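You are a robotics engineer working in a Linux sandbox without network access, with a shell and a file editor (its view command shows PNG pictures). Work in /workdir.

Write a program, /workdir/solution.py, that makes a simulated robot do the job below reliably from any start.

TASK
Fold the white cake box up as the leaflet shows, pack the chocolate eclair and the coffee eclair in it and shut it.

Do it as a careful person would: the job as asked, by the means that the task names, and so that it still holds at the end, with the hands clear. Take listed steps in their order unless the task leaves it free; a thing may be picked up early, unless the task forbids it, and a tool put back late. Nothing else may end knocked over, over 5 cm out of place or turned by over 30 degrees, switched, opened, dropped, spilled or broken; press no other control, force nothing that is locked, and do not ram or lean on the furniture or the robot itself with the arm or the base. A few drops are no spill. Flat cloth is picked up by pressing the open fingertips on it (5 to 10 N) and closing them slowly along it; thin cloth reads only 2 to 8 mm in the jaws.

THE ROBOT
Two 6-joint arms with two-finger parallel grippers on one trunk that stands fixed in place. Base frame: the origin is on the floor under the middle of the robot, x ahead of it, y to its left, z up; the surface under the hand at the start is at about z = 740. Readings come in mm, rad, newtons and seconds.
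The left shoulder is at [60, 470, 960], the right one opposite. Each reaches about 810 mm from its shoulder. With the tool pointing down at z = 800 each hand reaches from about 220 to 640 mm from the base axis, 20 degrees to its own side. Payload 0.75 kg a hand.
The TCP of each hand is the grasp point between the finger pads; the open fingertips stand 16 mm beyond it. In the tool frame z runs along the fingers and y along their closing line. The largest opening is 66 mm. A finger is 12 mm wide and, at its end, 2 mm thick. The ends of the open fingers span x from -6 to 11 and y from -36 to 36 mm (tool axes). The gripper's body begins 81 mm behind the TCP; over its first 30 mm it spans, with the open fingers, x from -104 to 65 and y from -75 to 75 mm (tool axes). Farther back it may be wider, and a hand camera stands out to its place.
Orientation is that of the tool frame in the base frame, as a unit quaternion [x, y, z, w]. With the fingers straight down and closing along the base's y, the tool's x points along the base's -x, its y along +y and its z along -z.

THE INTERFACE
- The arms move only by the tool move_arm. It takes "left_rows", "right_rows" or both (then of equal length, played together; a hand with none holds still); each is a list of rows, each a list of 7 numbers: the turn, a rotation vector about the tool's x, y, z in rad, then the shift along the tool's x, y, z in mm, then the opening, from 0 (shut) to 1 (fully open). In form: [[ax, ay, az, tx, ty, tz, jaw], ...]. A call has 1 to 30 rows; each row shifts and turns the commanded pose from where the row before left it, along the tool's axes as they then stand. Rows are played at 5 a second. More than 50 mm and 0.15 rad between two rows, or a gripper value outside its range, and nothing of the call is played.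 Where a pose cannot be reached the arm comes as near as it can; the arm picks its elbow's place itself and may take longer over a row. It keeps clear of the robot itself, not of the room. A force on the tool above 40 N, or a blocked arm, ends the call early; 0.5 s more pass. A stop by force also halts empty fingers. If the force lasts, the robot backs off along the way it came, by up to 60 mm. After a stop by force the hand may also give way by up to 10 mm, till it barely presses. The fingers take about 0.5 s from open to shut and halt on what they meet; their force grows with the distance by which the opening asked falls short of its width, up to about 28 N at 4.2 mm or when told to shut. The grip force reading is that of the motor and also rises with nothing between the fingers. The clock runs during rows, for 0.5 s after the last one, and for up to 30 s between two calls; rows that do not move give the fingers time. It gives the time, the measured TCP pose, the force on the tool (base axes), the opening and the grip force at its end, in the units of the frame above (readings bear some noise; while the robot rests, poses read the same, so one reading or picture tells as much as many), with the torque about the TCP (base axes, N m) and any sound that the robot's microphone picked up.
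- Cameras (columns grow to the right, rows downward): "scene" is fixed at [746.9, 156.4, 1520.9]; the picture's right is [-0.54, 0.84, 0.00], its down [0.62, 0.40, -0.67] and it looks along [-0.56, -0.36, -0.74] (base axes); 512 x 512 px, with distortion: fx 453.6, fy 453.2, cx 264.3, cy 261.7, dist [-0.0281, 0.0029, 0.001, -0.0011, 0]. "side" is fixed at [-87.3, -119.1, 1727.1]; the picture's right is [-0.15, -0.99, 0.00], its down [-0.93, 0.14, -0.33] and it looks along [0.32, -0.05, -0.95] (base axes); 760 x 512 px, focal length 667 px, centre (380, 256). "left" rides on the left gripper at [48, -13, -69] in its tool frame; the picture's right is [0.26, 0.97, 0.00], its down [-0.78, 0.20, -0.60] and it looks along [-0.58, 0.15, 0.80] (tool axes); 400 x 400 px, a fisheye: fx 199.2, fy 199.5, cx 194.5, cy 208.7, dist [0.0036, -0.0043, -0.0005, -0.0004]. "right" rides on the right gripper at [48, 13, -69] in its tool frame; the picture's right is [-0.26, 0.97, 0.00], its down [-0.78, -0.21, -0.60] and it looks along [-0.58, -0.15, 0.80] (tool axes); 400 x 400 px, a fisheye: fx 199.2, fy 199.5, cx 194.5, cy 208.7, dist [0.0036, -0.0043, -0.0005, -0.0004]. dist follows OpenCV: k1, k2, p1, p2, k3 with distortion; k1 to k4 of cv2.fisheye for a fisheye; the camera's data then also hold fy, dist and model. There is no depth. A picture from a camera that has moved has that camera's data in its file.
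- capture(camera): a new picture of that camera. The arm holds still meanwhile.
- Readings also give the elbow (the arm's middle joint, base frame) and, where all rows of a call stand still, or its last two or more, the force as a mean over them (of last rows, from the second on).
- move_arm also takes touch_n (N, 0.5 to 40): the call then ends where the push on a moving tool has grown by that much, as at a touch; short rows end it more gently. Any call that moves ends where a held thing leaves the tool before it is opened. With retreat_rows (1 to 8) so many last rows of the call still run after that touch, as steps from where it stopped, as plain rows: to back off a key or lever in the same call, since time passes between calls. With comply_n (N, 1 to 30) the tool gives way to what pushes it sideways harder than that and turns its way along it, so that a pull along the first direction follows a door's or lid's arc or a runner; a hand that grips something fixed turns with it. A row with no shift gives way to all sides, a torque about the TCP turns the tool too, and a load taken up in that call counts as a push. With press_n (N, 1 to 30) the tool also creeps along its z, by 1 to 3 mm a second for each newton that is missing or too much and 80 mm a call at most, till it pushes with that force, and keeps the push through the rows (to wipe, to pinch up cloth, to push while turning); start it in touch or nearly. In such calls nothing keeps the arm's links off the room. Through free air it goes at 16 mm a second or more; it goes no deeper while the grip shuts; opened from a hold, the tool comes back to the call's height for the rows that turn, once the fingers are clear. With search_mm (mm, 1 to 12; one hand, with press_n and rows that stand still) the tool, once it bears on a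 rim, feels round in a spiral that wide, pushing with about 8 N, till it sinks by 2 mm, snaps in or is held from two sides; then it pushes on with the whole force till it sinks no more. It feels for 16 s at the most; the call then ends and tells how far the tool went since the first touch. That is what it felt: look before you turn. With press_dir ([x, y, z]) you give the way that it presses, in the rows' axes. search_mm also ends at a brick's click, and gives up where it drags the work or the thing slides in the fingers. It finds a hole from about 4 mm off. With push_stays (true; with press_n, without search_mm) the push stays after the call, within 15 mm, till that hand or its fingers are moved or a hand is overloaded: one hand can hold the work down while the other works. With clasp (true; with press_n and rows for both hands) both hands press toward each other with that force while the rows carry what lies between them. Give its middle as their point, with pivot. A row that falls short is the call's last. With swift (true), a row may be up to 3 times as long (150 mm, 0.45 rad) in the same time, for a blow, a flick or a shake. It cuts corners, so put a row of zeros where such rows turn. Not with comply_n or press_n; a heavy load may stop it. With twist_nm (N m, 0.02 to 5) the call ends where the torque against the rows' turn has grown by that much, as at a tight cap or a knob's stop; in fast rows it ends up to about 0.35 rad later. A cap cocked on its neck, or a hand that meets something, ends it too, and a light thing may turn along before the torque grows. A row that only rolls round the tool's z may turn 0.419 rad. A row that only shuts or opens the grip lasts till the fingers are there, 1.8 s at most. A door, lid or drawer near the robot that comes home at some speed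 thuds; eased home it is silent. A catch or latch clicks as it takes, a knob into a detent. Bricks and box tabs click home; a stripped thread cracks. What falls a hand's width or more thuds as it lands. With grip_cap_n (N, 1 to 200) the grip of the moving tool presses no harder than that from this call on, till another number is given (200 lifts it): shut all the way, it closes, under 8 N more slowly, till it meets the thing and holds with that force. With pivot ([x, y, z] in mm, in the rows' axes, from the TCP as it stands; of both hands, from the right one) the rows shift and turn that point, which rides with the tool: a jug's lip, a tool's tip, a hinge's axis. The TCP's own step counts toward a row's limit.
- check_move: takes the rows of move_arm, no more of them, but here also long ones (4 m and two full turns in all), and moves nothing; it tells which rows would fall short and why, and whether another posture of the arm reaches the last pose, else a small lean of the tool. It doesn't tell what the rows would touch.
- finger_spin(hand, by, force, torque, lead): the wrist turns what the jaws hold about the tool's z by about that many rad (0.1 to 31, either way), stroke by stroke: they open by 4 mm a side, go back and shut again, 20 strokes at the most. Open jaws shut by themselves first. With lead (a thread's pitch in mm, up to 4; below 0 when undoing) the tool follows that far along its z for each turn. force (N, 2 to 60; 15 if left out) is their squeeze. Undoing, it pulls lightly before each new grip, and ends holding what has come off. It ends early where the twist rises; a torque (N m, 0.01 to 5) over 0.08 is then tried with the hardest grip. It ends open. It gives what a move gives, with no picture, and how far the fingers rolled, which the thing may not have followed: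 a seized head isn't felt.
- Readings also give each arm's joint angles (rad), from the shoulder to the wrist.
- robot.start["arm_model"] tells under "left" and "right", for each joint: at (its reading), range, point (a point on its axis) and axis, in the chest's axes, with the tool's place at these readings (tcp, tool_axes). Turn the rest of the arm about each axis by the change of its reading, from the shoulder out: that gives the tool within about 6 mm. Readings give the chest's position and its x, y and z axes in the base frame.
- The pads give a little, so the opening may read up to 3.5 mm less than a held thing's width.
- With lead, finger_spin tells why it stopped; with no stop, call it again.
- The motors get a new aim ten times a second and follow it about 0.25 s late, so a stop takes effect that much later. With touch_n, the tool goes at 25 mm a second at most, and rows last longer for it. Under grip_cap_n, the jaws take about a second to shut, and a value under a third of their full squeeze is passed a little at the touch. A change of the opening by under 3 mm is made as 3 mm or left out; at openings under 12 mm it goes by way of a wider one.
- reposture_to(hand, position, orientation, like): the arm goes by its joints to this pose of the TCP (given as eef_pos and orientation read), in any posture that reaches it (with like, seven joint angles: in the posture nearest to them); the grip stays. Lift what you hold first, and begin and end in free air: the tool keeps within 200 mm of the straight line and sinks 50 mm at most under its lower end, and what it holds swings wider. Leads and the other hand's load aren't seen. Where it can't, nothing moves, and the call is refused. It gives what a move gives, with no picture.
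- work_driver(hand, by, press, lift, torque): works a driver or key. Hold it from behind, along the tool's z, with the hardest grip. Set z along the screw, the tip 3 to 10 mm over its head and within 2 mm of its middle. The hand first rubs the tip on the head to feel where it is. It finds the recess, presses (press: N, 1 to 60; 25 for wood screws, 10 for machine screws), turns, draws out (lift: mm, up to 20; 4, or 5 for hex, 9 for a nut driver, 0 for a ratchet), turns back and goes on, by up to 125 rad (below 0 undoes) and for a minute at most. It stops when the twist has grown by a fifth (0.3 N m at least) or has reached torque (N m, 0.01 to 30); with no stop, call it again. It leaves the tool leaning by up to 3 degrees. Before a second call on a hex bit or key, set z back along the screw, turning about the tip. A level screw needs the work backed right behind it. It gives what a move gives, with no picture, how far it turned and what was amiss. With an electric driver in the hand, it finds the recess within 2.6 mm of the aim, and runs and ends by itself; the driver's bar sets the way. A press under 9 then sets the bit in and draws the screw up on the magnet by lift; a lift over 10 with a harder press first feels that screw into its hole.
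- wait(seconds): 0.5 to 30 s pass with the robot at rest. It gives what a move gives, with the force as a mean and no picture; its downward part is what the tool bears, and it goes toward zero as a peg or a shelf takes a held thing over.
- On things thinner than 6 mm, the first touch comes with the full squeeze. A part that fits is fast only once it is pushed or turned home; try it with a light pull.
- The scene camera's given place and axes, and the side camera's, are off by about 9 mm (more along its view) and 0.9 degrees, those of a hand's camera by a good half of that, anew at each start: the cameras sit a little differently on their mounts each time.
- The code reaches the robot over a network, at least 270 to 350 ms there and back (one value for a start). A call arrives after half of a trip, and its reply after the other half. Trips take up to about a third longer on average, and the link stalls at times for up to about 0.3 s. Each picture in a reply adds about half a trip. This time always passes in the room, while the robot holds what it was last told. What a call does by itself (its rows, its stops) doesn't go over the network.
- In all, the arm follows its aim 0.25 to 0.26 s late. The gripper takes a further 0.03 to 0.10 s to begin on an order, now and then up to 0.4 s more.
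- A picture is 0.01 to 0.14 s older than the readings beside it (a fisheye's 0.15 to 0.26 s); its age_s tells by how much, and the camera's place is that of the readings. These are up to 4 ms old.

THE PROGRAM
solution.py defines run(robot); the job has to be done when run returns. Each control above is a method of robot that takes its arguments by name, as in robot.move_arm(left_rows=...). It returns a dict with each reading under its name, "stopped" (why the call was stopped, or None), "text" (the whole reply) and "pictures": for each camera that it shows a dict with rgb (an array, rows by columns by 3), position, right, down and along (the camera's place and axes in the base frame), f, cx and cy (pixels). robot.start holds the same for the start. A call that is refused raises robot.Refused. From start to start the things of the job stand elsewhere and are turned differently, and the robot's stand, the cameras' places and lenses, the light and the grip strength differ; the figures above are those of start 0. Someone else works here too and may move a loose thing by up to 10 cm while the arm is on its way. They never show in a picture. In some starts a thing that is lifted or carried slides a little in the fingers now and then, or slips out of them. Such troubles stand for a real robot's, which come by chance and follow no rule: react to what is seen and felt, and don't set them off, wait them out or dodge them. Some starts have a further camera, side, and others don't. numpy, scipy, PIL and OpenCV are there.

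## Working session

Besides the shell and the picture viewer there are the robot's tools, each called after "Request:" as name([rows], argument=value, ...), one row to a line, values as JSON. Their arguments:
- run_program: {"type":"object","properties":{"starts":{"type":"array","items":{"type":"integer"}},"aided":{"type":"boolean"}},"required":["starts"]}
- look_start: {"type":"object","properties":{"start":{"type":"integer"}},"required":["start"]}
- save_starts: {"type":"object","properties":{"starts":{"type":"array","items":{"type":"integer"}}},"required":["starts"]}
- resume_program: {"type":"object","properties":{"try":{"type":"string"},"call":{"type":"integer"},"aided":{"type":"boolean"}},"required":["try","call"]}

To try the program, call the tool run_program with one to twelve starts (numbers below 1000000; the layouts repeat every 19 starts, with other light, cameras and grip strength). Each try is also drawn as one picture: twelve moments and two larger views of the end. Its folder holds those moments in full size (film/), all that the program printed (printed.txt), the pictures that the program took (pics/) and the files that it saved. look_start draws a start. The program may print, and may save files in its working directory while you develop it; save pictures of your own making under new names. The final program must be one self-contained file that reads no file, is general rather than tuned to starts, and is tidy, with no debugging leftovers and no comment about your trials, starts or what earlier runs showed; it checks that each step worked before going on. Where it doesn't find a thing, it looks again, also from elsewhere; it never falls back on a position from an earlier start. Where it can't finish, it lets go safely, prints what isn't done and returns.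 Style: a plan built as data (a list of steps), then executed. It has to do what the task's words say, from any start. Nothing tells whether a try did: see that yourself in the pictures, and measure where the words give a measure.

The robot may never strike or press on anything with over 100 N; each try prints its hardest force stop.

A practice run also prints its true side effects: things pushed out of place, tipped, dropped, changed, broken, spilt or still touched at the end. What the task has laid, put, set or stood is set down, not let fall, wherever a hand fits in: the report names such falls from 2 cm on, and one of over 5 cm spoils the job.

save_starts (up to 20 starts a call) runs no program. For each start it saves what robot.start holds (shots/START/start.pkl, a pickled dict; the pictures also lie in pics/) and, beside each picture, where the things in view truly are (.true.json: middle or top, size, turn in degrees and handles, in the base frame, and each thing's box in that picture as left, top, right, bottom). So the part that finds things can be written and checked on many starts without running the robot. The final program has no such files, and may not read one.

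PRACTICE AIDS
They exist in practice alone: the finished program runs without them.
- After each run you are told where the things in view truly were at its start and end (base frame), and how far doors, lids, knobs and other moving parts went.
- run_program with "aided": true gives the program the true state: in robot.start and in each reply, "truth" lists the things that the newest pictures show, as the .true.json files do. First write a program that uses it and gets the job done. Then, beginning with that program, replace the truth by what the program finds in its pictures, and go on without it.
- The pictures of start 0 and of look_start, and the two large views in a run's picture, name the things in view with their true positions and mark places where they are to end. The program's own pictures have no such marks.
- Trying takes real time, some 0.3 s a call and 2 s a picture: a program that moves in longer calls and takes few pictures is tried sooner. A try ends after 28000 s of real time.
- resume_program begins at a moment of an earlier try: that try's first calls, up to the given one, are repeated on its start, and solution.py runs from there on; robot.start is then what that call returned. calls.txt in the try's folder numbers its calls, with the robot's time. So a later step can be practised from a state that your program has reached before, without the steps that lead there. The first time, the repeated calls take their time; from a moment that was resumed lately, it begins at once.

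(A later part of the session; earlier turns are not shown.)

```bash
cd /workdir/dev && cat rig.py calib.py
```

```text
# ---------------------------------------------------------------- moving the hands

HANDS = ("left", "right")
SPAN = 66.0
REACH = 598.0
DOWN = np.diag([-1.0, 1.0, -1.0])
SOFTNESS = np.radians([0.45, 0.22, 0.2, 0.25, 0.25, 1.0])
# The hand's shape, from its fingertips: a finger from its inner face, and the rest as rods (two ends and a radius).
FINGER = np.array([(x, y, 2 - z) for z in range(0, 90, 8) for x in (-7 - 0.36 * z, 7 + 0.18 * z) for y in (-2, 4 + 0.36 * z)])
HAND_RODS = [((0, 0, -135), (0, 0, -215), 46), ((0, -55, -112), (0, 55, -112), 30), ((-85, 0, -120), (-40, 0, -130), 34),
             ((52, 0, -105), (40, 0, -115), 26)]
BALL = np.array([unit(way) for way in product((-1, 0, 1), repeat=3) if any(way)])


class Blocked(Exception):
    """An attempt cannot go on; the step may be tried again."""


class OutOfReach(Blocked):
    """A hand cannot take a pose with the box where it lies."""


def down(yaw=0.0, lean=(0.0, 0.0)):
    """Fingers down, turned by yaw about the vertical, then swung by so many degrees to point toward lean."""
    return rot(np.cross(np.radians([lean[0], lean[1], 0.0]), Z)) @ turn_z(yaw) @ DOWN


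def by_finger(R, point, sign, gap):
    """The pose that puts the tip of the finger on the tool's sign * y side at a point."""
    return pose(R, np.asarray(point, float) - R[:, 1] * sign * gap / 2)


def between(A, B, t):
    return pose(A[:3, :3] @ rot(rotvec(A[:3, :3].T @ B[:3, :3]) * t), A[:3, 3] + (B[:3, 3] - A[:3, 3]) * t)


def apart(A, B):
    return np.linalg.norm(B[:3, 3] - A[:3, 3]), np.linalg.norm(rotvec(A[:3, :3].T @ B[:3, :3]))


def shifted(T, by):
    return pose(T[:3, :3], T[:3, 3] + by)


def at_height(T, z):
    return shifted(T, Z * (z - T[2, 3]))


class Arm:
    """One arm: its calibration, and the commands that bring the true fingertips to a pose.

    A push (newtons, base axes) is made by commanding the soft joints beyond the pose."""

    def __init__(self, name):
        self.name = name
        self.offsets, self.mount = np.zeros(6), MOUNT[name]
        self.q = self.command = self.aim = None
        self.adrift = True
        self.gap = self.width = SPAN
        self.way, self.trim = np.zeros(6), np.zeros(6)
        self.push, self.load = np.zeros(3), np.zeros(3)

    def tip(self):
        return forward(self.name, self.q + self.offsets) @ TIP

    def camera(self):
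        return forward(self.name, self.q + self.offsets) @ self.mount

    def bodies(self):
        """Convex point sets that together enclose the arm and its hand."""
        _, joints, _ = chain(self.name, self.q + self.offsets)
        elbow, wrist, tip = joints[2], joints[3], self.tip()
        links = [(joints[1], 62, elbow, 62), (elbow, 62, 0.7 * elbow + 0.3 * wrist, 56), (elbow, 42, wrist, 42)]
        links += [(apply(tip, a), radius, apply(tip, b), radius) for a, b, radius in HAND_RODS]
        fingers = [apply(tip, (FINGER + Y * self.width / 2) * [1, sign, 1]) for sign in (1, -1)]
        return fingers + [np.concatenate([a + BALL * r, b + BALL * s]) for a, r, b, s in links]

    def joints_for(self, T):
        q = inverse(self.name, T @ inv(TIP))
        return None if q is None else q - self.offsets

    def stretch(self, T):
        """From the shoulder to the wrist."""
        return apply(T, [-TIP[0, 3], 0, -TIP[2, 3] - HAND_LENGTH]) - SHOULDER[self.name]

    def within_reach(self, T):
        stretch = self.stretch(T)
        return shifted(T, -unit(stretch) * max(0.0, np.linalg.norm(stretch) - REACH))

    def slack(self, q):
        """By how much each joint sags under the arm's weight, and by how much friction holds it back."""
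        T, points, axes = chain(self.name, q)
        hand = T[:3, 3] - 100 * T[:3, 2]

        def lever(point, joint):
            return axes[joint] @ np.cross(Z, point - points[joint]) / 1000

        shoulder = 0.6 * lever(points[2], 1) + 0.8 * lever(points[3], 1) + lever(hand, 1)
        elbow = 0.8 * lever(points[3], 2) + lever(hand, 2)
        sag = [0, -1.32 * shoulder, -0.4 * elbow, -6 * lever(hand, 3), -3 * lever(hand, 4), 0]
        return np.radians(sag), np.radians([0.1, 0.08 + 0.68 * shoulder, 0.3, 0.1, 0.11, 0.1])

    def rebase(self):
        """Takes the arm to be commanded to where it stands."""
        self.command, self.aim = forward(self.name, self.q + self.slack(self.q)[0]), self.tip()
        self.way, self.trim, self.load = np.zeros(6), np.zeros(6), np.zeros(3)
        self.adrift = True

    def row(self, T, gap):
        q, before = self.joints_for(T), self.joints_for(self.aim)
        if before is not None:
            self.way = np.clip(self.way + (q - before) / np.radians(0.12), -1, 1)
        sag, friction = self.slack(q)
        self.load = self.load + np.clip(self.push - self.load, -7, 7)
        give = SOFTNESS * (jacobian(self.name, q)[:3].T @ self.load) / 1000
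        step = untwist(inv(self.command) @ forward(self.name, q + sag + friction * self.way + give + self.trim))
        step /= max(1.0, np.linalg.norm(step[:3]) / 0.148, np.linalg.norm(step[3:]) / 49)
        self.command, self.aim, self.gap = self.command @ twist(step), T, gap
        return [float(x) for x in (*step, np.clip(gap / SPAN, 0, 1))]

    def parts(self, A, B):
        """Into how many rows the way from A to B has to be split."""
        distance, angle = apart(A, B)
        a, b = self.joints_for(A), self.joints_for(B)
        turn = 0 if a is None or b is None else np.abs(a - b).max()
        return int(np.ceil(max(distance / 32, angle / 0.115, turn / 0.17, 1) - 1e-6))

    def course(self, stops, step=28.0, turn=0.09):
        """Evenly spaced poses and openings through the stops, each a pose or a pose with an opening."""
        A, gap, out = self.aim, self.gap, []
        for stop in stops:
            B, to = stop if isinstance(stop, tuple) else (stop, gap)
            distance, angle = apart(A, B)
            count = int(np.ceil(max(distance / step, angle / turn, abs(to - gap) / 22, 1) - 1e-6))
            out += [(between(A, B, k / count), gap + (to - gap) * k / count) for k in range(1, count + 1)]
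            A, gap = B, to
        return out

    def swing(self, T, gap):
        """A course to T in which all joints turn evenly, and the tips stay above the straight line."""
        a, b = self.joints_for(self.aim), self.joints_for(T)
        if a is None or b is None:
            return self.course([(T, gap)])
        count, out = self.parts(self.aim, T), []
        for t in np.arange(1, count + 1) / count:
            P = forward(self.name, a + (b - a) * t + self.offsets) @ TIP
            line = self.aim[2, 3] + (T[2, 3] - self.aim[2, 3]) * t
            out.append((self.within_reach(at_height(P, max(P[2, 3], line))), self.gap + (gap - self.gap) * t))
        return out


class Rig:
    """The robot, moved by the poses of its fingertips."""

    def __init__(self, robot):
        self.robot = robot
        self.arms = {name: Arm(name) for name in HANDS}
        self.clicks = 0
        self.note(robot.start)
        for arm in self.arms.values():
            arm.rebase()

    def note(self, reply):
        for name, arm in self.arms.items():
            if f"{name}_joint angles" in reply:
                arm.q = np.delete(np.array(reply[f"{name}_joint angles"], float), 2)
                arm.width = reply[f"{name}_grip_width"]
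        for heard in re.findall(r"heard:.*", reply.get("text", "")):
            self.clicks += heard.count("click")
        return reply

    def call(self, control, **arguments):
        try:
            return self.note(getattr(self.robot, control)(**arguments))
        except self.robot.Refused as refusal:
            raise Blocked(f"{control} was refused: {refusal}") from None

    def wait(self, seconds):
        self.call("wait", seconds=seconds)

    def anchor(self, hand):
        """In free air: gives the arm an absolute command where it is, so that the commanded pose is known."""
        arm = self.arms[hand]
        arm.rebase()
        self.call("reposture_to", hand=hand, position=arm.command[:3, 3].tolist(),
                  orientation=Rotation.from_matrix(arm.command[:3, :3]).as_quat().tolist())
        arm.aim, arm.adrift = arm.tip(), False

    def refine(self, courses):
        """Pads the courses to one length, and splits the rows in which a joint would turn too far."""
        out = {hand: [(self.arms[hand].aim, None)] for hand in courses}
        for k in range(max(map(len, courses.values()))):
            goals = {hand: course[min(k, len(course) - 1)] for hand, course in courses.items()}
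            parts = max(self.arms[hand].parts(out[hand][-1][0], T) for hand, (T, _) in goals.items())
            for hand, (T, gap) in goals.items():
                out[hand] += [(between(out[hand][-1][0], T, i / parts), gap) for i in range(1, parts + 1)]
        for hand, course in out.items():
            if any(self.arms[hand].joints_for(T) is None for T, _ in course[1:]):
                raise OutOfReach(f"out of the {hand} hand's reach")
        return {hand: course[1:] for hand, course in out.items()}

    def play(self, courses, rest=1, patience=3, **options):
        """Plays lists of (pose, opening) for one hand or both, going on after so many stops."""
        courses = {hand: course + course[-1:] * rest for hand, course in self.refine(courses).items()}
        while any(courses.values()):
            rows = {f"{hand}_rows": [self.arms[hand].row(*goal) for goal in course[:30]]
                    for hand, course in courses.items()}
            reply = self.call("move_arm", **rows, **options)
            if "out of reach" in reply["text"]:
                for hand in courses:
                    self.arms[hand].rebase()
                raise OutOfReach("a pose was out of reach")
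            if reply["stopped"]:
                courses, patience = self.take_up(courses, reply["stopped"]), patience - 1
                if patience < 0:
                    raise Blocked(reply["stopped"])
                courses = self.refine(courses)
            else:
                courses = {hand: course[30:] for hand, course in courses.items()}

    def take_up(self, courses, stop):
        """What is left to play after a stop, which takes the push off both hands."""
        row = re.search(r"row (\d+)", stop)
        done = int(row.group(1)) - 1 if row else min(30, *map(len, courses.values())) - 1
        left = {}
        for hand, arm in self.arms.items():
            if hand in courses:
                left[hand] = [(arm.within_reach(arm.tip()), courses[hand][done][1])] * 3 + courses[hand][done:]
            elif arm.push.any():
                left[hand] = [(arm.aim, arm.gap)]
            arm.rebase()
        return left

    def go(self, hand, *stops, step=28.0, turn=0.09, **options):
        self.play({hand: self.arms[hand].course(stops, step, turn)}, **options)

    def follow(self, hand, course, **options):
        """Plays a course against a load, trimming the command by what the hand lags."""
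        arm = self.arms[hand]
        for first in range(0, len(course), 7):
            self.play({hand: course[first:first + 7]}, **options)
            arm.trim = np.clip(arm.trim + 0.6 * (arm.joints_for(arm.aim) - arm.q), -0.03, 0.03)

    def error(self, hand):
        arm = self.arms[hand]
        return arm.tip()[:3, 3] - arm.aim[:3, 3]

    def settle(self, hand):
        """In free air: trims the command till the fingertips are where they were sent."""
        arm = self.arms[hand]
        for _ in range(2):
            if np.linalg.norm(self.error(hand)) > 1.5:
                arm.trim = np.clip(arm.trim + 0.8 * (arm.joints_for(arm.aim) - arm.q), -0.02, 0.02)
                self.go(hand, arm.aim)

    def rise(self, hand, height, **options):
        arm = self.arms[hand]
        if arm.aim[2, 3] < TABLE + height - 2:
            self.go(hand, arm.within_reach(at_height(arm.aim, TABLE + height)), **options)

    def travel(self, hand, T, gap=None, height=100.0, rest=1):
        """Up to a height over the table, and from there through free air to T."""
        arm = self.arms[hand]
        self.rise(hand, height, rest=0)
        if arm.adrift:
            self.anchor(hand)
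        arm.trim = np.zeros(6)
        self.play({hand: arm.swing(arm.within_reach(T), arm.gap if gap is None else gap)}, rest, patience=0)


# ---------------------------------------------------------------- calibration

MOUNT_SPREAD = np.array([0.005, 0.005, 0.006, 3.5, 3.5, 7.0])
OFFSET_SPREAD = np.radians([1.2, 1.2, 1.5, 2.5, 2.5, 2.5])
JOINT_NOISE = np.radians([0.1, 0.12, 0.15, 0.2, 0.2, 0.25])


def finger_edges():
    """Points on the open fingers' silhouette near their tips (tool frame), with the edge's way and its outside."""
    rows, gap = [], SPAN / 2 + 0.2
    for flip in np.array([[1, 1, 1], [1, -1, 1]]):
        for t in np.linspace(0.2, 0.8, 5):
            rows.append(flip * [[8.85 - 9.65 * t, gap, 16], [1, 0, 0], [0, -1, 0.3]])
        for t in np.linspace(4, 44, 11):
            rows.append(flip * [[-0.8 - 0.36 * t, gap + 0.1 * t, 16 - t], [-0.36, 0.1, -1], [-0.3, -1, 0]])
        for t in np.linspace(3, 30, 10):
            rows.append(flip * [[8.85 + 0.206 * t, gap + 2.15 + 0.417 * t, 16 - t], [0.206, 0.417, -1], [1, 0.3, 0.5]])
    return np.moveaxis(np.array(rows), 1, 0)


def fit_mount(hand, pictures):
    """The camera's seat on the hand as the open fingers' outline tells it: a twist and its information."""
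    greys = [cv2.GaussianBlur(picture["rgb"].max(2).astype("f4"), (0, 0), 0.6) for picture in pictures]
    points, ways, outward = finger_edges()
    x = np.zeros(6)

    def misses(x):
        px = project(pictures[0], apply(inv(MOUNT[hand] @ twist(x)), points))
        return np.concatenate([((px - target) * normal).sum(1) * found for target, found in edges])

    for reach in (24, 14, 8, 4, 2, 2):
        T = inv(MOUNT[hand] @ twist(x))
        px, normal = project(pictures[0], apply(T, points)), normals(pictures[0], T, points, ways)
        normal *= np.sign(((project(pictures[0], apply(T, points + outward)) - px) * normal).sum(1))[:, None]
        s, edges = np.arange(-reach - 1.5, reach + 1.6, 0.25), []
        for grey in greys:
            v = sample(grey, px[:, None] + normal[:, None] * s[None, :, None])
            offset, height = best_step((v[:, 12:] - v[:, :-12]) * (v[:, :-12] < 100), s[6:-6])
            edges.append((px + normal * offset[:, None], height > 40))
        for _ in range(4):
            weight = 1.5 / (1 + (misses(x) / max(0.6, reach / 3)) ** 2) / max(1.0, reach / 3) / len(greys) ** 0.5
            x, H = solve(lambda x: np.r_[misses(x) * weight, x / MOUNT_SPREAD], x, TWIST_STEPS, 1)
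    return x, H


def root(H):
    values, vectors = np.linalg.eigh(H)
    return (vectors * np.sqrt(np.maximum(values, 0))).T


def calibrate(mounts, sightings, place):
    """Joint offsets and camera seats of both arms, and the blank's place, from views of the flat blank.

    mounts: hand -> (twist, information); sightings: (hand, joint angles, camera in the box frame, information)."""
    terms = []
    for hand, q, camera, H in sightings:
        C = forward(hand, q) @ MOUNT[hand]
        G = np.column_stack([untwist(inv(forward(hand, q + e * 1e-4) @ MOUNT[hand]) @ C) / 1e-4 for e in np.eye(6)])
        covariance = np.linalg.inv(H) * 2 + (G * JOINT_NOISE ** 2) @ G.T
        terms.append((12 * HANDS.index(hand), hand, q, camera, root(np.linalg.inv(covariance))))
    start = np.concatenate([np.r_[np.zeros(6), mounts[hand][0]] for hand in HANDS] + [place])
    seats = [root(mounts[hand][1]) for hand in HANDS]
    steps = np.r_[np.tile(np.r_[[1e-4] * 6, TWIST_STEPS], 2), [1e-2] * 3]

    def misses(x):
        return np.array([weight @ untwist(inv(forward(hand, q + x[i:i + 6]) @ MOUNT[hand] @ twist(x[i + 6:i + 12]))
                                          @ on_table(x[24:]) @ camera) for i, hand, q, camera, weight in terms])

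    def residuals(x):
        out = [(x - start)[24:] / [40, 40, 4], (misses(x) * trust).ravel()]
        for i, seat in zip((0, 12), seats):
            out += [x[i:i + 6] / OFFSET_SPREAD, seat @ (x - start)[i + 6:i + 12]]
        return np.concatenate(out)

    x = start
    for scale in (100, 50, 25, 15, 10, 7, 5, 5):
        trust = (1 + (misses(x) ** 2).sum(1, keepdims=True) / scale ** 2) ** -0.5
        x, _ = solve(residuals, x, steps, 1)
    return {hand: (x[i:i + 6], MOUNT[hand] @ twist(x[i + 6:i + 12])) for i, hand in zip((0, 12), HANDS)}, x[24:]
```

```bash
cd /workdir/dev && cat see.py
```

```text
# ---------------------------------------------------------------- seeing


def ramp(x, low, high):
    return np.clip((x - low) / (high - low), 0, 1)


def sample(image, pixels):
    return cv2.remap(image, pixels[..., 0].astype("f4"), pixels[..., 1].astype("f4"), cv2.INTER_LINEAR)


def best_step(strength, offsets):
    """Place and height of each row's peak, to a fraction of a sample."""
    k = np.clip(strength.argmax(1), 1, strength.shape[1] - 2)
    a, b, c = (strength[np.arange(len(k)), k + d] for d in (-1, 0, 1))
    shift = np.clip(0.5 * (a - c) / np.minimum(a - 2 * b + c, -1e-6), -1, 1)
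    return offsets[k] + shift * (offsets[1] - offsets[0]), b


def solve(residuals, x, steps, rounds):
    """Gauss-Newton with difference quotients; returns the estimate and its information matrix."""
    for _ in range(rounds):
        r = residuals(x)
        J = np.column_stack([(residuals(x + e * step) - r) / step for e, step in zip(np.eye(len(x)), steps)])
        H = J.T @ J
        x = x - np.linalg.solve(H + 1e-9 * np.eye(len(x)), J.T @ r)
    return x, H


TWIST_STEPS = np.array([1e-4] * 3 + [1e-2] * 3)
WORK_AREA = np.array(list(product(range(270, 560, 8), range(-600, 380, 8), [TABLE])), float)


class View:
    """A picture, its camera's pose and how well that is known (rad, mm), and what each pixel seems to be.

    white is 1 on board and -1 on wood; grain is the direction of the edge at a pixel, as the cosine and sine of
    twice its angle; clear is 0 where something else is known to be."""

    def __init__(self, picture, camera, doubt):
        self.picture, self.T, self.doubt = picture, inv(camera), np.repeat(doubt, 3)
        self.rgb = cv2.GaussianBlur(picture["rgb"].astype("f4"), (0, 0), 0.7)
        red, _, blue = cv2.split(self.rgb)
        tint = np.log((blue + 10) / (red + 10))
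        table = self.pixels(WORK_AREA)[None]
        level = max(float(np.percentile(sample(red, table), 96)), 60.0)
        light = red / level
        wood, board = tint_levels(np.sort(sample(tint, table)[sample(light, table) > 0.5]))
        white = 2 * ramp(tint, 0.7 * wood + 0.3 * board, 0.25 * wood + 0.75 * board) - 1
        self.white = (white * np.where(white > 0, ramp(light, 0.35, 0.55), ramp(light, 0.15, 0.3))).astype("f4")
        dx, dy = (cv2.Sobel(np.log(self.rgb + 12), -1, *order, scale=1 / 8) for order in ((1, 0), (0, 1)))
        xx, yy, xy = (cv2.GaussianBlur((a * b).mean(2), (0, 0), 1.0) for a, b in ((dx, dx), (dy, dy), (dx, dy)))
        self.grain = np.dstack([xx - yy, 2 * xy]) / (xx + yy + 0.03 ** 2)[..., None]
        self.dark, self.clear = (light < 0.55) & (white > -0.5), np.ones_like(red)

    def pixels(self, points):
        return project(self.picture, apply(self.T, points))

    def scale(self, points):
        """Pixels to a millimetre at these points."""
        return self.picture["f"] / np.linalg.norm(apply(self.T, points), axis=-1)

    def shows(self, px):
        """Which pixels lie well within the picture, where nothing else is known to be."""
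        column, row = np.clip(np.round(px), 0, np.array(self.clear.shape[::-1]) - 1).astype(int).T
        inside = np.all((px > 3) & (px < np.array(self.clear.shape[::-1]) - 4), 1)
        central = np.hypot(*(px - [self.picture["cx"], self.picture["cy"]]).T) < 1.03 * self.picture["f"]
        return inside & central & (self.clear[row, column] > 0.5)

    def pastry(self, place):
        """Above 0 on what is narrow, and browner or darker than its surroundings, at the scale of this place."""
        brown = np.log(self.rgb + 10) @ np.array([0.65, 0, -1], "f4")
        brown[self.clear == 0] = np.percentile(brown, 30)
        size = int(np.clip(52 * self.scale([*place[:2], TABLE]), 9, 120))
        relief = cv2.morphologyEx(brown, cv2.MORPH_TOPHAT, cv2.getStructuringElement(cv2.MORPH_ELLIPSE, (size, size)))
        return (ramp(relief, 0.15, 0.45) - 0.4) * self.clear

    def off_trunk(self):
        """The pixels off the robot's trunk, which is the one wide, dark and colourless thing before the table."""
        trunk = cv2.morphologyEx(self.dark.astype("u1"), cv2.MORPH_OPEN, cv2.getStructuringElement(cv2.MORPH_ELLIPSE, (45, 45)))
        return 1 - cv2.dilate(trunk, np.ones((9, 9), "u1"))

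    def outside(self, bodies):
        """The pixels that no body covers; each is convex and given by points in the base frame."""
        mask = np.ones_like(self.clear)
        for body in bodies:
            ahead = body[apply(self.T, body)[:, 2] > 5]
            if len(ahead) > 2:
                cv2.fillConvexPoly(mask, cv2.convexHull(np.round(self.pixels(ahead)).astype("i4")), 0)
        return mask


def tint_levels(tints):
    """The tints of wood and of board, from the sorted tints of the table's lit pixels."""
    if len(tints) < 20:
        return -0.58, -0.14
    count = np.arange(1, len(tints))
    low = np.cumsum(tints)[:-1] / count
    high = (tints.sum() - low * count) / count[::-1]
    split = np.argmax(count * count[::-1] * (high - low) ** 2) + 1
    wood, board = np.median(tints[:split]), np.median(tints[split:])
    if board - wood < 0.25 or board < -0.38:
        wood = np.median(tints)
        board = wood + 0.42
    return wood, board


def search(layers, centre, reach, step, rounds=2):
    """The place on the table (x, y, yaw) at which a pattern scores best, and that score.

    Each layer is a view, an image of it, the pattern's points, and their weights or a function of the yaw for them.
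    With several columns of weights, the one that scores worst counts."""
    def scores(yaw):
        total = sum(sample(image, view.pixels(spots[:, None] + points @ turn_z(yaw).T)).reshape(len(spots), -1)
                    @ (weights(yaw) if callable(weights) else weights) for view, image, points, weights in layers)
        return total.reshape(len(spots), -1).min(1)

    centre, reach, step = (np.array(a, float) for a in (centre, reach, step))
    for _ in range(rounds):
        xs, ys, yaws = (c + s * np.arange(-round(r / s), round(r / s) + 1) for c, r, s in zip(centre, reach, step))
        spots = np.array(list(product(xs, ys, [TABLE])))
        table = np.array([scores(yaw) for yaw in yaws])
        i, j = np.unravel_index(table.argmax(), table.shape)
        centre, reach, step = np.array([*spots[j, :2], yaws[i]]), step * 2 / 3, step / 3
    return centre, table.max()


def normals(picture, T, points, ways):
    """The unit normals in a picture of edges that run through these points in these directions."""
    t = project(picture, apply(T, points + ways)) - project(picture, apply(T, points))
    return t[:, ::-1] * [1, -1] / np.maximum(np.linalg.norm(t, axis=1, keepdims=True), 1e-9)


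Edges = namedtuple("Edges", "panel flat point way out px normal cut")


def edges_seen(view, box, skip=()):
    """The box's edges that the view should show. Those marked cut are darker on the side their normal points to."""
    poses = placed_panels(box.place, box.angles)
    back = np.linalg.inv(poses)[:, :3]
    eyes = back @ inv(view.T)[:, 3]
    sight = eyes[RIM.panel] - RIM.point
    sight /= np.linalg.norm(sight, axis=1, keepdims=True)
    fold, facing, bared = folds(box.angles)[RIM.crease], sight[:, 2] * RIM.face > 0, (sight * RIM.out).sum(1) > 0.25
    flat = RIM.point - RIM.out * (RIM.face * BOARD / 2 * np.tan(np.radians(np.minimum(fold, 90)) / 2))[:, None]
    points = carried(poses[RIM.panel], flat)
    cut = (RIM.crease == 0) & (bared | (poses[RIM.panel, 2, 2] * RIM.face > 0.6))
    wanted = np.where(facing, (RIM.crease == 0) | (fold > 30), cut & bared & (points[:, 2] > TABLE + 8))
    wanted &= (np.abs((sight * RIM.way).sum(1)) < 0.95) & ~np.isin(NAMES, list(skip))[RIM.panel]
    panel, flat, points, cut = (a[wanted] for a in (RIM.panel, flat, points, cut))
    ways, outs = (turned(poses[panel], a[wanted]) for a in (RIM.way * RIM.face[:, None], RIM.out))
    local = points @ back[..., :3].transpose(0, 2, 1) + back[:, None, :, 3]
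    t = (local[..., 2] - BOARD / 2) / (local[..., 2] - eyes[:, None, 2])
    numbers = np.arange(len(poses))[:, None]
    hidden = (t > 0) & (t < 1) & (panel_at(local + t[..., None] * (eyes[:, None] - local)) == numbers) & (numbers != panel)
    px = view.pixels(points)
    keep = ~hidden.any(0) & view.shows(px)
    normal = normals(view.picture, view.T, points, ways)
    return Edges(*(a[keep] for a in (panel, flat, points, ways, outs, px, normal, cut)))


def contrasts(view, edges, offsets, span):
    """For each edge point, the picture's contrast between offsets along its normal (pixels) so many entries apart."""
    grid = edges.px[:, None] + edges.normal[:, None] * offsets[..., None]
    along = (edges.normal[:, ::-1] * [1, -1] * view.scale(edges.point)[:, None])[:, None]
    profile = np.mean([sample(view.rgb, grid + along * d) for d in (-3, -1, 1, 3)], 0)
    drop = (profile[:, :-span] - profile[:, span:]) / (profile.max(1, keepdims=True) + 25)
    return np.where(edges.cut[:, None], drop[..., 2], 0.8 * np.abs(drop).max(2)) * sample(view.clear, grid[:, span:])


def support(view, box, skip=(), slack=1.0):
    """For each panel, how many of its edge points the view bears out within slack millimetres, and how many it should.

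    Points that fall together in the picture share one count."""
    edges = edges_seen(view, box, skip)
    if not len(edges.px):
        return np.zeros((2, len(PANELS)))
    scale = view.scale(edges.point)
    found = contrasts(view, edges, np.outer(np.maximum(1.0, slack * scale), np.arange(-2, 3)), 2)
    found = (ramp(found, 0.05, 0.16) * [0.85, 1, 0.85]).max(1)
    near = np.minimum(cdist(edges.px, edges.px) / np.maximum(1.8, 2.8 * scale), 6).astype("f4")
    share = 1 / np.exp(-0.5 * near ** 2).sum(0)
    return np.array([np.bincount(edges.panel, counts, len(PANELS)) for counts in (found * share, share)])


def grain_layer(view, place, points, ways, step):
    """A layer for the search: edges of a thing that lies near a place, through these points in these directions."""
    def weights(yaw):
        x, y = normals(view.picture, view.T @ on_table([*place[:2], yaw]), points, ways).T
        return np.column_stack([x * x - y * y, 2 * x * y]).ravel()

    blur = 0.45 * step * view.scale(on_table(place)[:3, 3])
    return view, cv2.GaussianBlur(view.grain * view.clear[..., None], (0, 0), blur), points, weights


def box_layers(view, box, skip, step):
    """Layers for the search: the box's edges on the view's grain, and for coarse steps its board on what is white."""
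    edges = edges_seen(view, box, skip)
    if len(edges.px) < 9:
        return []
    edges = Edges(*(a[::1 + len(edges.px) // 130] for a in edges))
    B = inv(on_table(box.place))
    layers = [grain_layer(view, box.place, apply(B, edges.point), edges.way @ B[:3, :3].T, step)]
    if step > 6:
        within = apply(B, edges.point - 10 * edges.out)
        layers.append((view, view.white * view.clear, within, np.full(len(within), 0.3)))
    return layers


def shift_box(views, box, reach, turn, skip=()):
    """Searches for the box around its believed place, so far (mm) and so much turned (degrees)."""
    step = float(np.clip(reach / 7, 5, 12))
    layers = [layer for view in views for layer in box_layers(view, box, skip, step)]
    if layers:
        box.place = search(layers, box.place, (reach, reach, turn), (step, step, step / 3))[0]


def match_edges(view, box, skip, reach):
    """The edge points that the view shows within so many pixels, each moved to where it is seen."""
    edges = edges_seen(view, box, skip)
    if not len(edges.px):
        return edges
    s = np.arange(-reach - 1.5, reach + 1.6, 0.5)
    offset, contrast = best_step(contrasts(view, edges, s[None], 4) * np.exp(-0.5 * (s[2:-2] / reach) ** 2), s[2:-2])
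    edges = edges._replace(px=edges.px + edges.normal * offset[:, None])
    return Edges(*(a[contrast > 0.05] for a in edges))


def fit_box(views, box, reaches, skip=(), play=(10.0, 10.0, 4.0)):
    """Fits the box's place and angles and the views' poses to the edges seen.

    Returns the information on the last view's twist."""
    names = [name for name, doubt in box.doubts.items() if doubt > 0 and name not in skip]
    first = 3 + len(names)
    start = np.r_[box.place, [box.angles[name] for name in names], np.zeros(6 * len(views))]
    spread = np.concatenate([play, [box.doubts[name] for name in names]] + [view.doubt for view in views])
    steps = np.r_[[1e-2] * first, np.tile(TWIST_STEPS, len(views))]
    seats, x = [view.T for view in views], start

    def misses(x):
        poses = placed_panels(x[:3], {**box.angles, **dict(zip(names, x[3:]))})
        return np.concatenate([((project(view.picture, apply(twist(turn) @ seat, carried(poses[e.panel], e.flat)))
                                 - e.px) * e.normal).sum(1)
                               for view, seat, turn, e in zip(views, seats, x[first:].reshape(-1, 6), matches)])

    for reach in reaches:
        matches = [match_edges(view, box, skip, reach) for view in views]
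        trust = np.concatenate([np.where(edges.cut, 1.0, 0.5) for edges in matches]) / max(1.0, reach / 3)
        for _ in range(2):
            weight = trust / (1 + (misses(x) / max(0.8, reach / 3)) ** 2)
            x, H = solve(lambda x: np.r_[misses(x) * weight, (x - start) / spread], x, steps, 1)
        box.place = x[:3]
        box.angles.update(zip(names, x[3:first]))
        for view, seat, turn in zip(views, seats, x[first:].reshape(-1, 6)):
            view.T = twist(turn) @ seat
    return H[-6:, -6:]


def scan_creases(views, box, names, skip):
    """Sets one crease, or two that follow one another, to the angles that the views bear out best."""
    expected, doubts = (np.array([values[name] for name in names]) for values in (box.angles, box.doubts))
    coarse = len(names) > 1 or names == ["lid"]
    steps = [(1.5 if name == "lid" else 3.0) * (1.4 if len(names) > 1 else 1.0) for name in names]

    def merit(angles):
        box.angles.update(zip(names, angles))
        found, wanted = sum(support(view, box, skip, 2.5 if coarse else 1.3).sum(1) for view in views)
        return found - 0.25 * wanted - 1.5 * (((angles - expected) / doubts) ** 2).sum()

    least = -24.0 if "ear" in names[0].split() else 0.0
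    ranges = [np.arange(max(least, e - 3 * d), e + 3 * d, step) for e, d, step in zip(expected, doubts, steps)]
    near = [angles for angles in np.array(list(product(*ranges))) if np.linalg.norm((angles - expected) / doubts) < 3.1]
    box.angles.update(zip(names, max(near, key=merit)))


UNSURE = 8.0


class Fit(namedtuple("Fit", "box found wanted")):
    """A belief about the box, with its panels' support."""

    def merit(self):
        return (self.found - 0.4 * self.wanted).sum()


def track_box(views, box, reach):
    """Fits a belief about the box to the views."""
    views, before = [copy(view) for view in views], box.place
    unsure = [name for name, doubt in box.doubts.items() if doubt >= UNSURE]
    for _ in range(2):
        shift_box(views, box, reach, reach / 4, with_children(unsure))
        fit_box(views, box, (4, 2), with_children(unsure))
        if np.linalg.norm(box.place - before) < reach / 2:
            break
    while unsure:
        names = unsure[:2] if unsure[:2] in (["front", "top"], ["back", "lid"]) else unsure[:1]
        unsure = unsure[len(names):]
        scan_creases(views, box, names, with_children(unsure))
        fit_box(views, box, (4,), with_children(unsure))
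    fit_box(views, box, (4, 3, 2))
    box.doubts = {name: min(doubt, 3.0) for name, doubt in box.doubts.items()}
    return Fit(box, *sum(support(view, box) for view in views))


def recognise_box(views, box, outcomes):
    """The best fit to the views from a belief or one of the outcomes. A panel that they belie is looked for afresh."""
    fits = []
    for reach, doubt in ((28.0, 0.0), (120.0, UNSURE)):
        fits += [track_box(views, box.supposing(outcome, doubt), reach) for outcome in ({}, *outcomes)]
        best = max(fits, key=Fit.merit)
        if best.found.sum() > 0.66 * best.wanted.sum() + 10:
            break
    for number, name in enumerate(NAMES):
        if name in box.angles and name != "top" and best.found[number] < 0.4 * best.wanted[number] - 3:
            best = max(best, track_box(views, best.box.supposing({name: (45, 28)}), 20.0), key=Fit.merit)
    return best


LEAFLET_HALF, LEAFLET_TOP, LEAFLET_LIKENESS = 210.0, 265.0, 42.0
LEAFLET_SLOPE = np.array([0.5, 0.0, 0.75 ** 0.5])
TRAY_HALF = np.array([85.0, 70.0])


def on_leaflet(ys, lengths):
    """Points of the leaning leaflet, from the middle of its foot: so far across it and so far up its slope."""
    return np.array([y * Y + length * LEAFLET_SLOPE for y, length in product(ys, lengths)])


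def find_leaflet(views, box):
    """The place of the middle of the leaflet's foot, searched for beyond the blank by its outline and its ruling."""
    across, up = np.linspace(-190, 190, 14), np.linspace(25, 265, 11)
    rules = on_leaflet(across, (10, 100, 187, 274))
    uprights = np.concatenate([on_leaflet((-207, 0, 207), up), on_leaflet((-100, 100), up[4:])])
    ways = np.repeat([Y, LEAFLET_SLOPE], [len(rules), len(uprights)], 0)
    inside, outside = on_leaflet((-192, 192), up), on_leaflet((-226, 226), up)
    facing, finds = [view for view in views if inv(view.T)[0, 3] < box.place[0] + 140], [(None, 0.0)]
    for aside in (-160, 0, 160) if facing else ():
        centre = (box.place[0] + 215, box.place[1] + aside, 0)
        layers = [grain_layer(view, centre, np.concatenate([rules, uprights]), ways, 8) for view in facing]
        layers += [(view, view.white * view.clear, np.concatenate([inside, outside]), np.repeat([0.3, -0.3], len(inside)))
                   for view in facing]
        finds.append(search(layers, centre, (104, 84, 26), (8, 12, 2)))
    return max(finds, key=lambda find: find[1])


def eclair_pattern():
    """Points on an eclair and round it, with a column of weights for each of its two sides and two ends."""
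    along, across = np.linspace(-42, 42, 7), (-9, 0, 9)
    on = list(product((-15, -11, 0, 11, 15), along)) + list(product(across, (-51, -47, 47, 51)))
    sides = [[(sign * x, y) for x, y in product((18, 21, 26), along)] for sign in (1, -1)]
    ends = [[(x, sign * y) for x, y in product(across, (55, 59, 65))] for sign in (1, -1)]
    parts = zip([on, *sides, *ends], [np.ones(4), *(-0.15 - 0.4 * np.eye(4))])
    rows = np.array([(x, y, 16, *weight / len(points)) for points, weight in parts for x, y in points])
    return rows[:, :3], rows[:, 3:]


ECLAIR_PATTERN = eclair_pattern()


def find_tray(views, box):
    """The tray's place, searched for beside the blank: no wood within its rim, two eclairs, and wood all round."""
    rim = along_outline(np.array([[-1, -1, 0], [1, -1, 0], [1, 1, 0], [-1, 1, 0]]) * [*TRAY_HALF, 0], 25.0)[0]
    points = np.concatenate([rim * [0.88, 0.87, 0] + 4 * Z, rim * [1.14, 1.17, 0]])
    weights = np.repeat([0.5, -0.5], len(rim)) / len(rim)
    pair = np.concatenate([ECLAIR_PATTERN[0][::3] + X * x for x in (-38, 38)]), np.tile(ECLAIR_PATTERN[1][::3].mean(1), 2)
    centre = (400, box.place[1] + 400, 0)
    layers = [layer for view in views for layer in ((view, np.minimum(view.white + 1, 1), points, weights),
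                                                    (view, view.pastry(centre), *pair))]
    place, score = search(layers, centre, (180, 170, 84), (12, 12, 12), 3)
    return place, score / len(views)


def piping(yaw):
    """The wavy line on an eclair that is turned by yaw, as a filter with one cell to a millimetre."""
    y = np.linspace(-40, 40, 121)
    points = np.column_stack([4.6 * np.cos(np.pi * y / 8), y]) @ turn_z(yaw)[:2, :2].T + 48
    line = cv2.polylines(np.zeros((97, 97), "u1"), [np.round(16 * points).astype("i4")], False, 255, 1, cv2.LINE_AA, 4)
    ridge = np.subtract(*(cv2.GaussianBlur(line.astype("f4"), (0, 0), blur) for blur in (0.9, 2.4)))
    return ridge / np.abs(ridge).sum()


PIPINGS = {yaw: piping(yaw) for yaw in np.arange(-180, 180, 2.5)}


def find_eclair(view, centre, reach, others=(), pull=0.0):
    """The place of the best match for an eclair's piping near a point, but for given places, and how good it is.

    Each millimetre from the point counts so much (pull) against a match."""
    xs, ys = (c + np.arange(-r - 48, r + 49) for c, r in zip(centre, reach))
    penalty = pull * np.hypot(*np.meshgrid(xs[48:-48] - centre[0], ys[48:-48] - centre[1]))
    px = view.pixels(np.dstack([*np.meshgrid(xs, ys), np.full((len(ys), len(xs)), TABLE + 27)]))
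    taken = [apply(on_table(other), list(product((-15, 15), (-50, 50), [27]))) for other in others]
    grey = sample(np.log(view.rgb.sum(2) + 60), px)
    lines = np.tanh((grey - cv2.GaussianBlur(grey, (0, 0), 2.4)) / 0.04) * sample(view.clear * view.outside(taken), px)
    merit, (i, j), yaw = max((*cv2.minMaxLoc(np.abs(cv2.matchTemplate(lines, pattern, cv2.TM_CCORR)) - penalty)[1::2], yaw)
                             for yaw, pattern in PIPINGS.items())
    return np.array([xs[i + 48], ys[j + 48], yaw]), merit + penalty[j, i]
```

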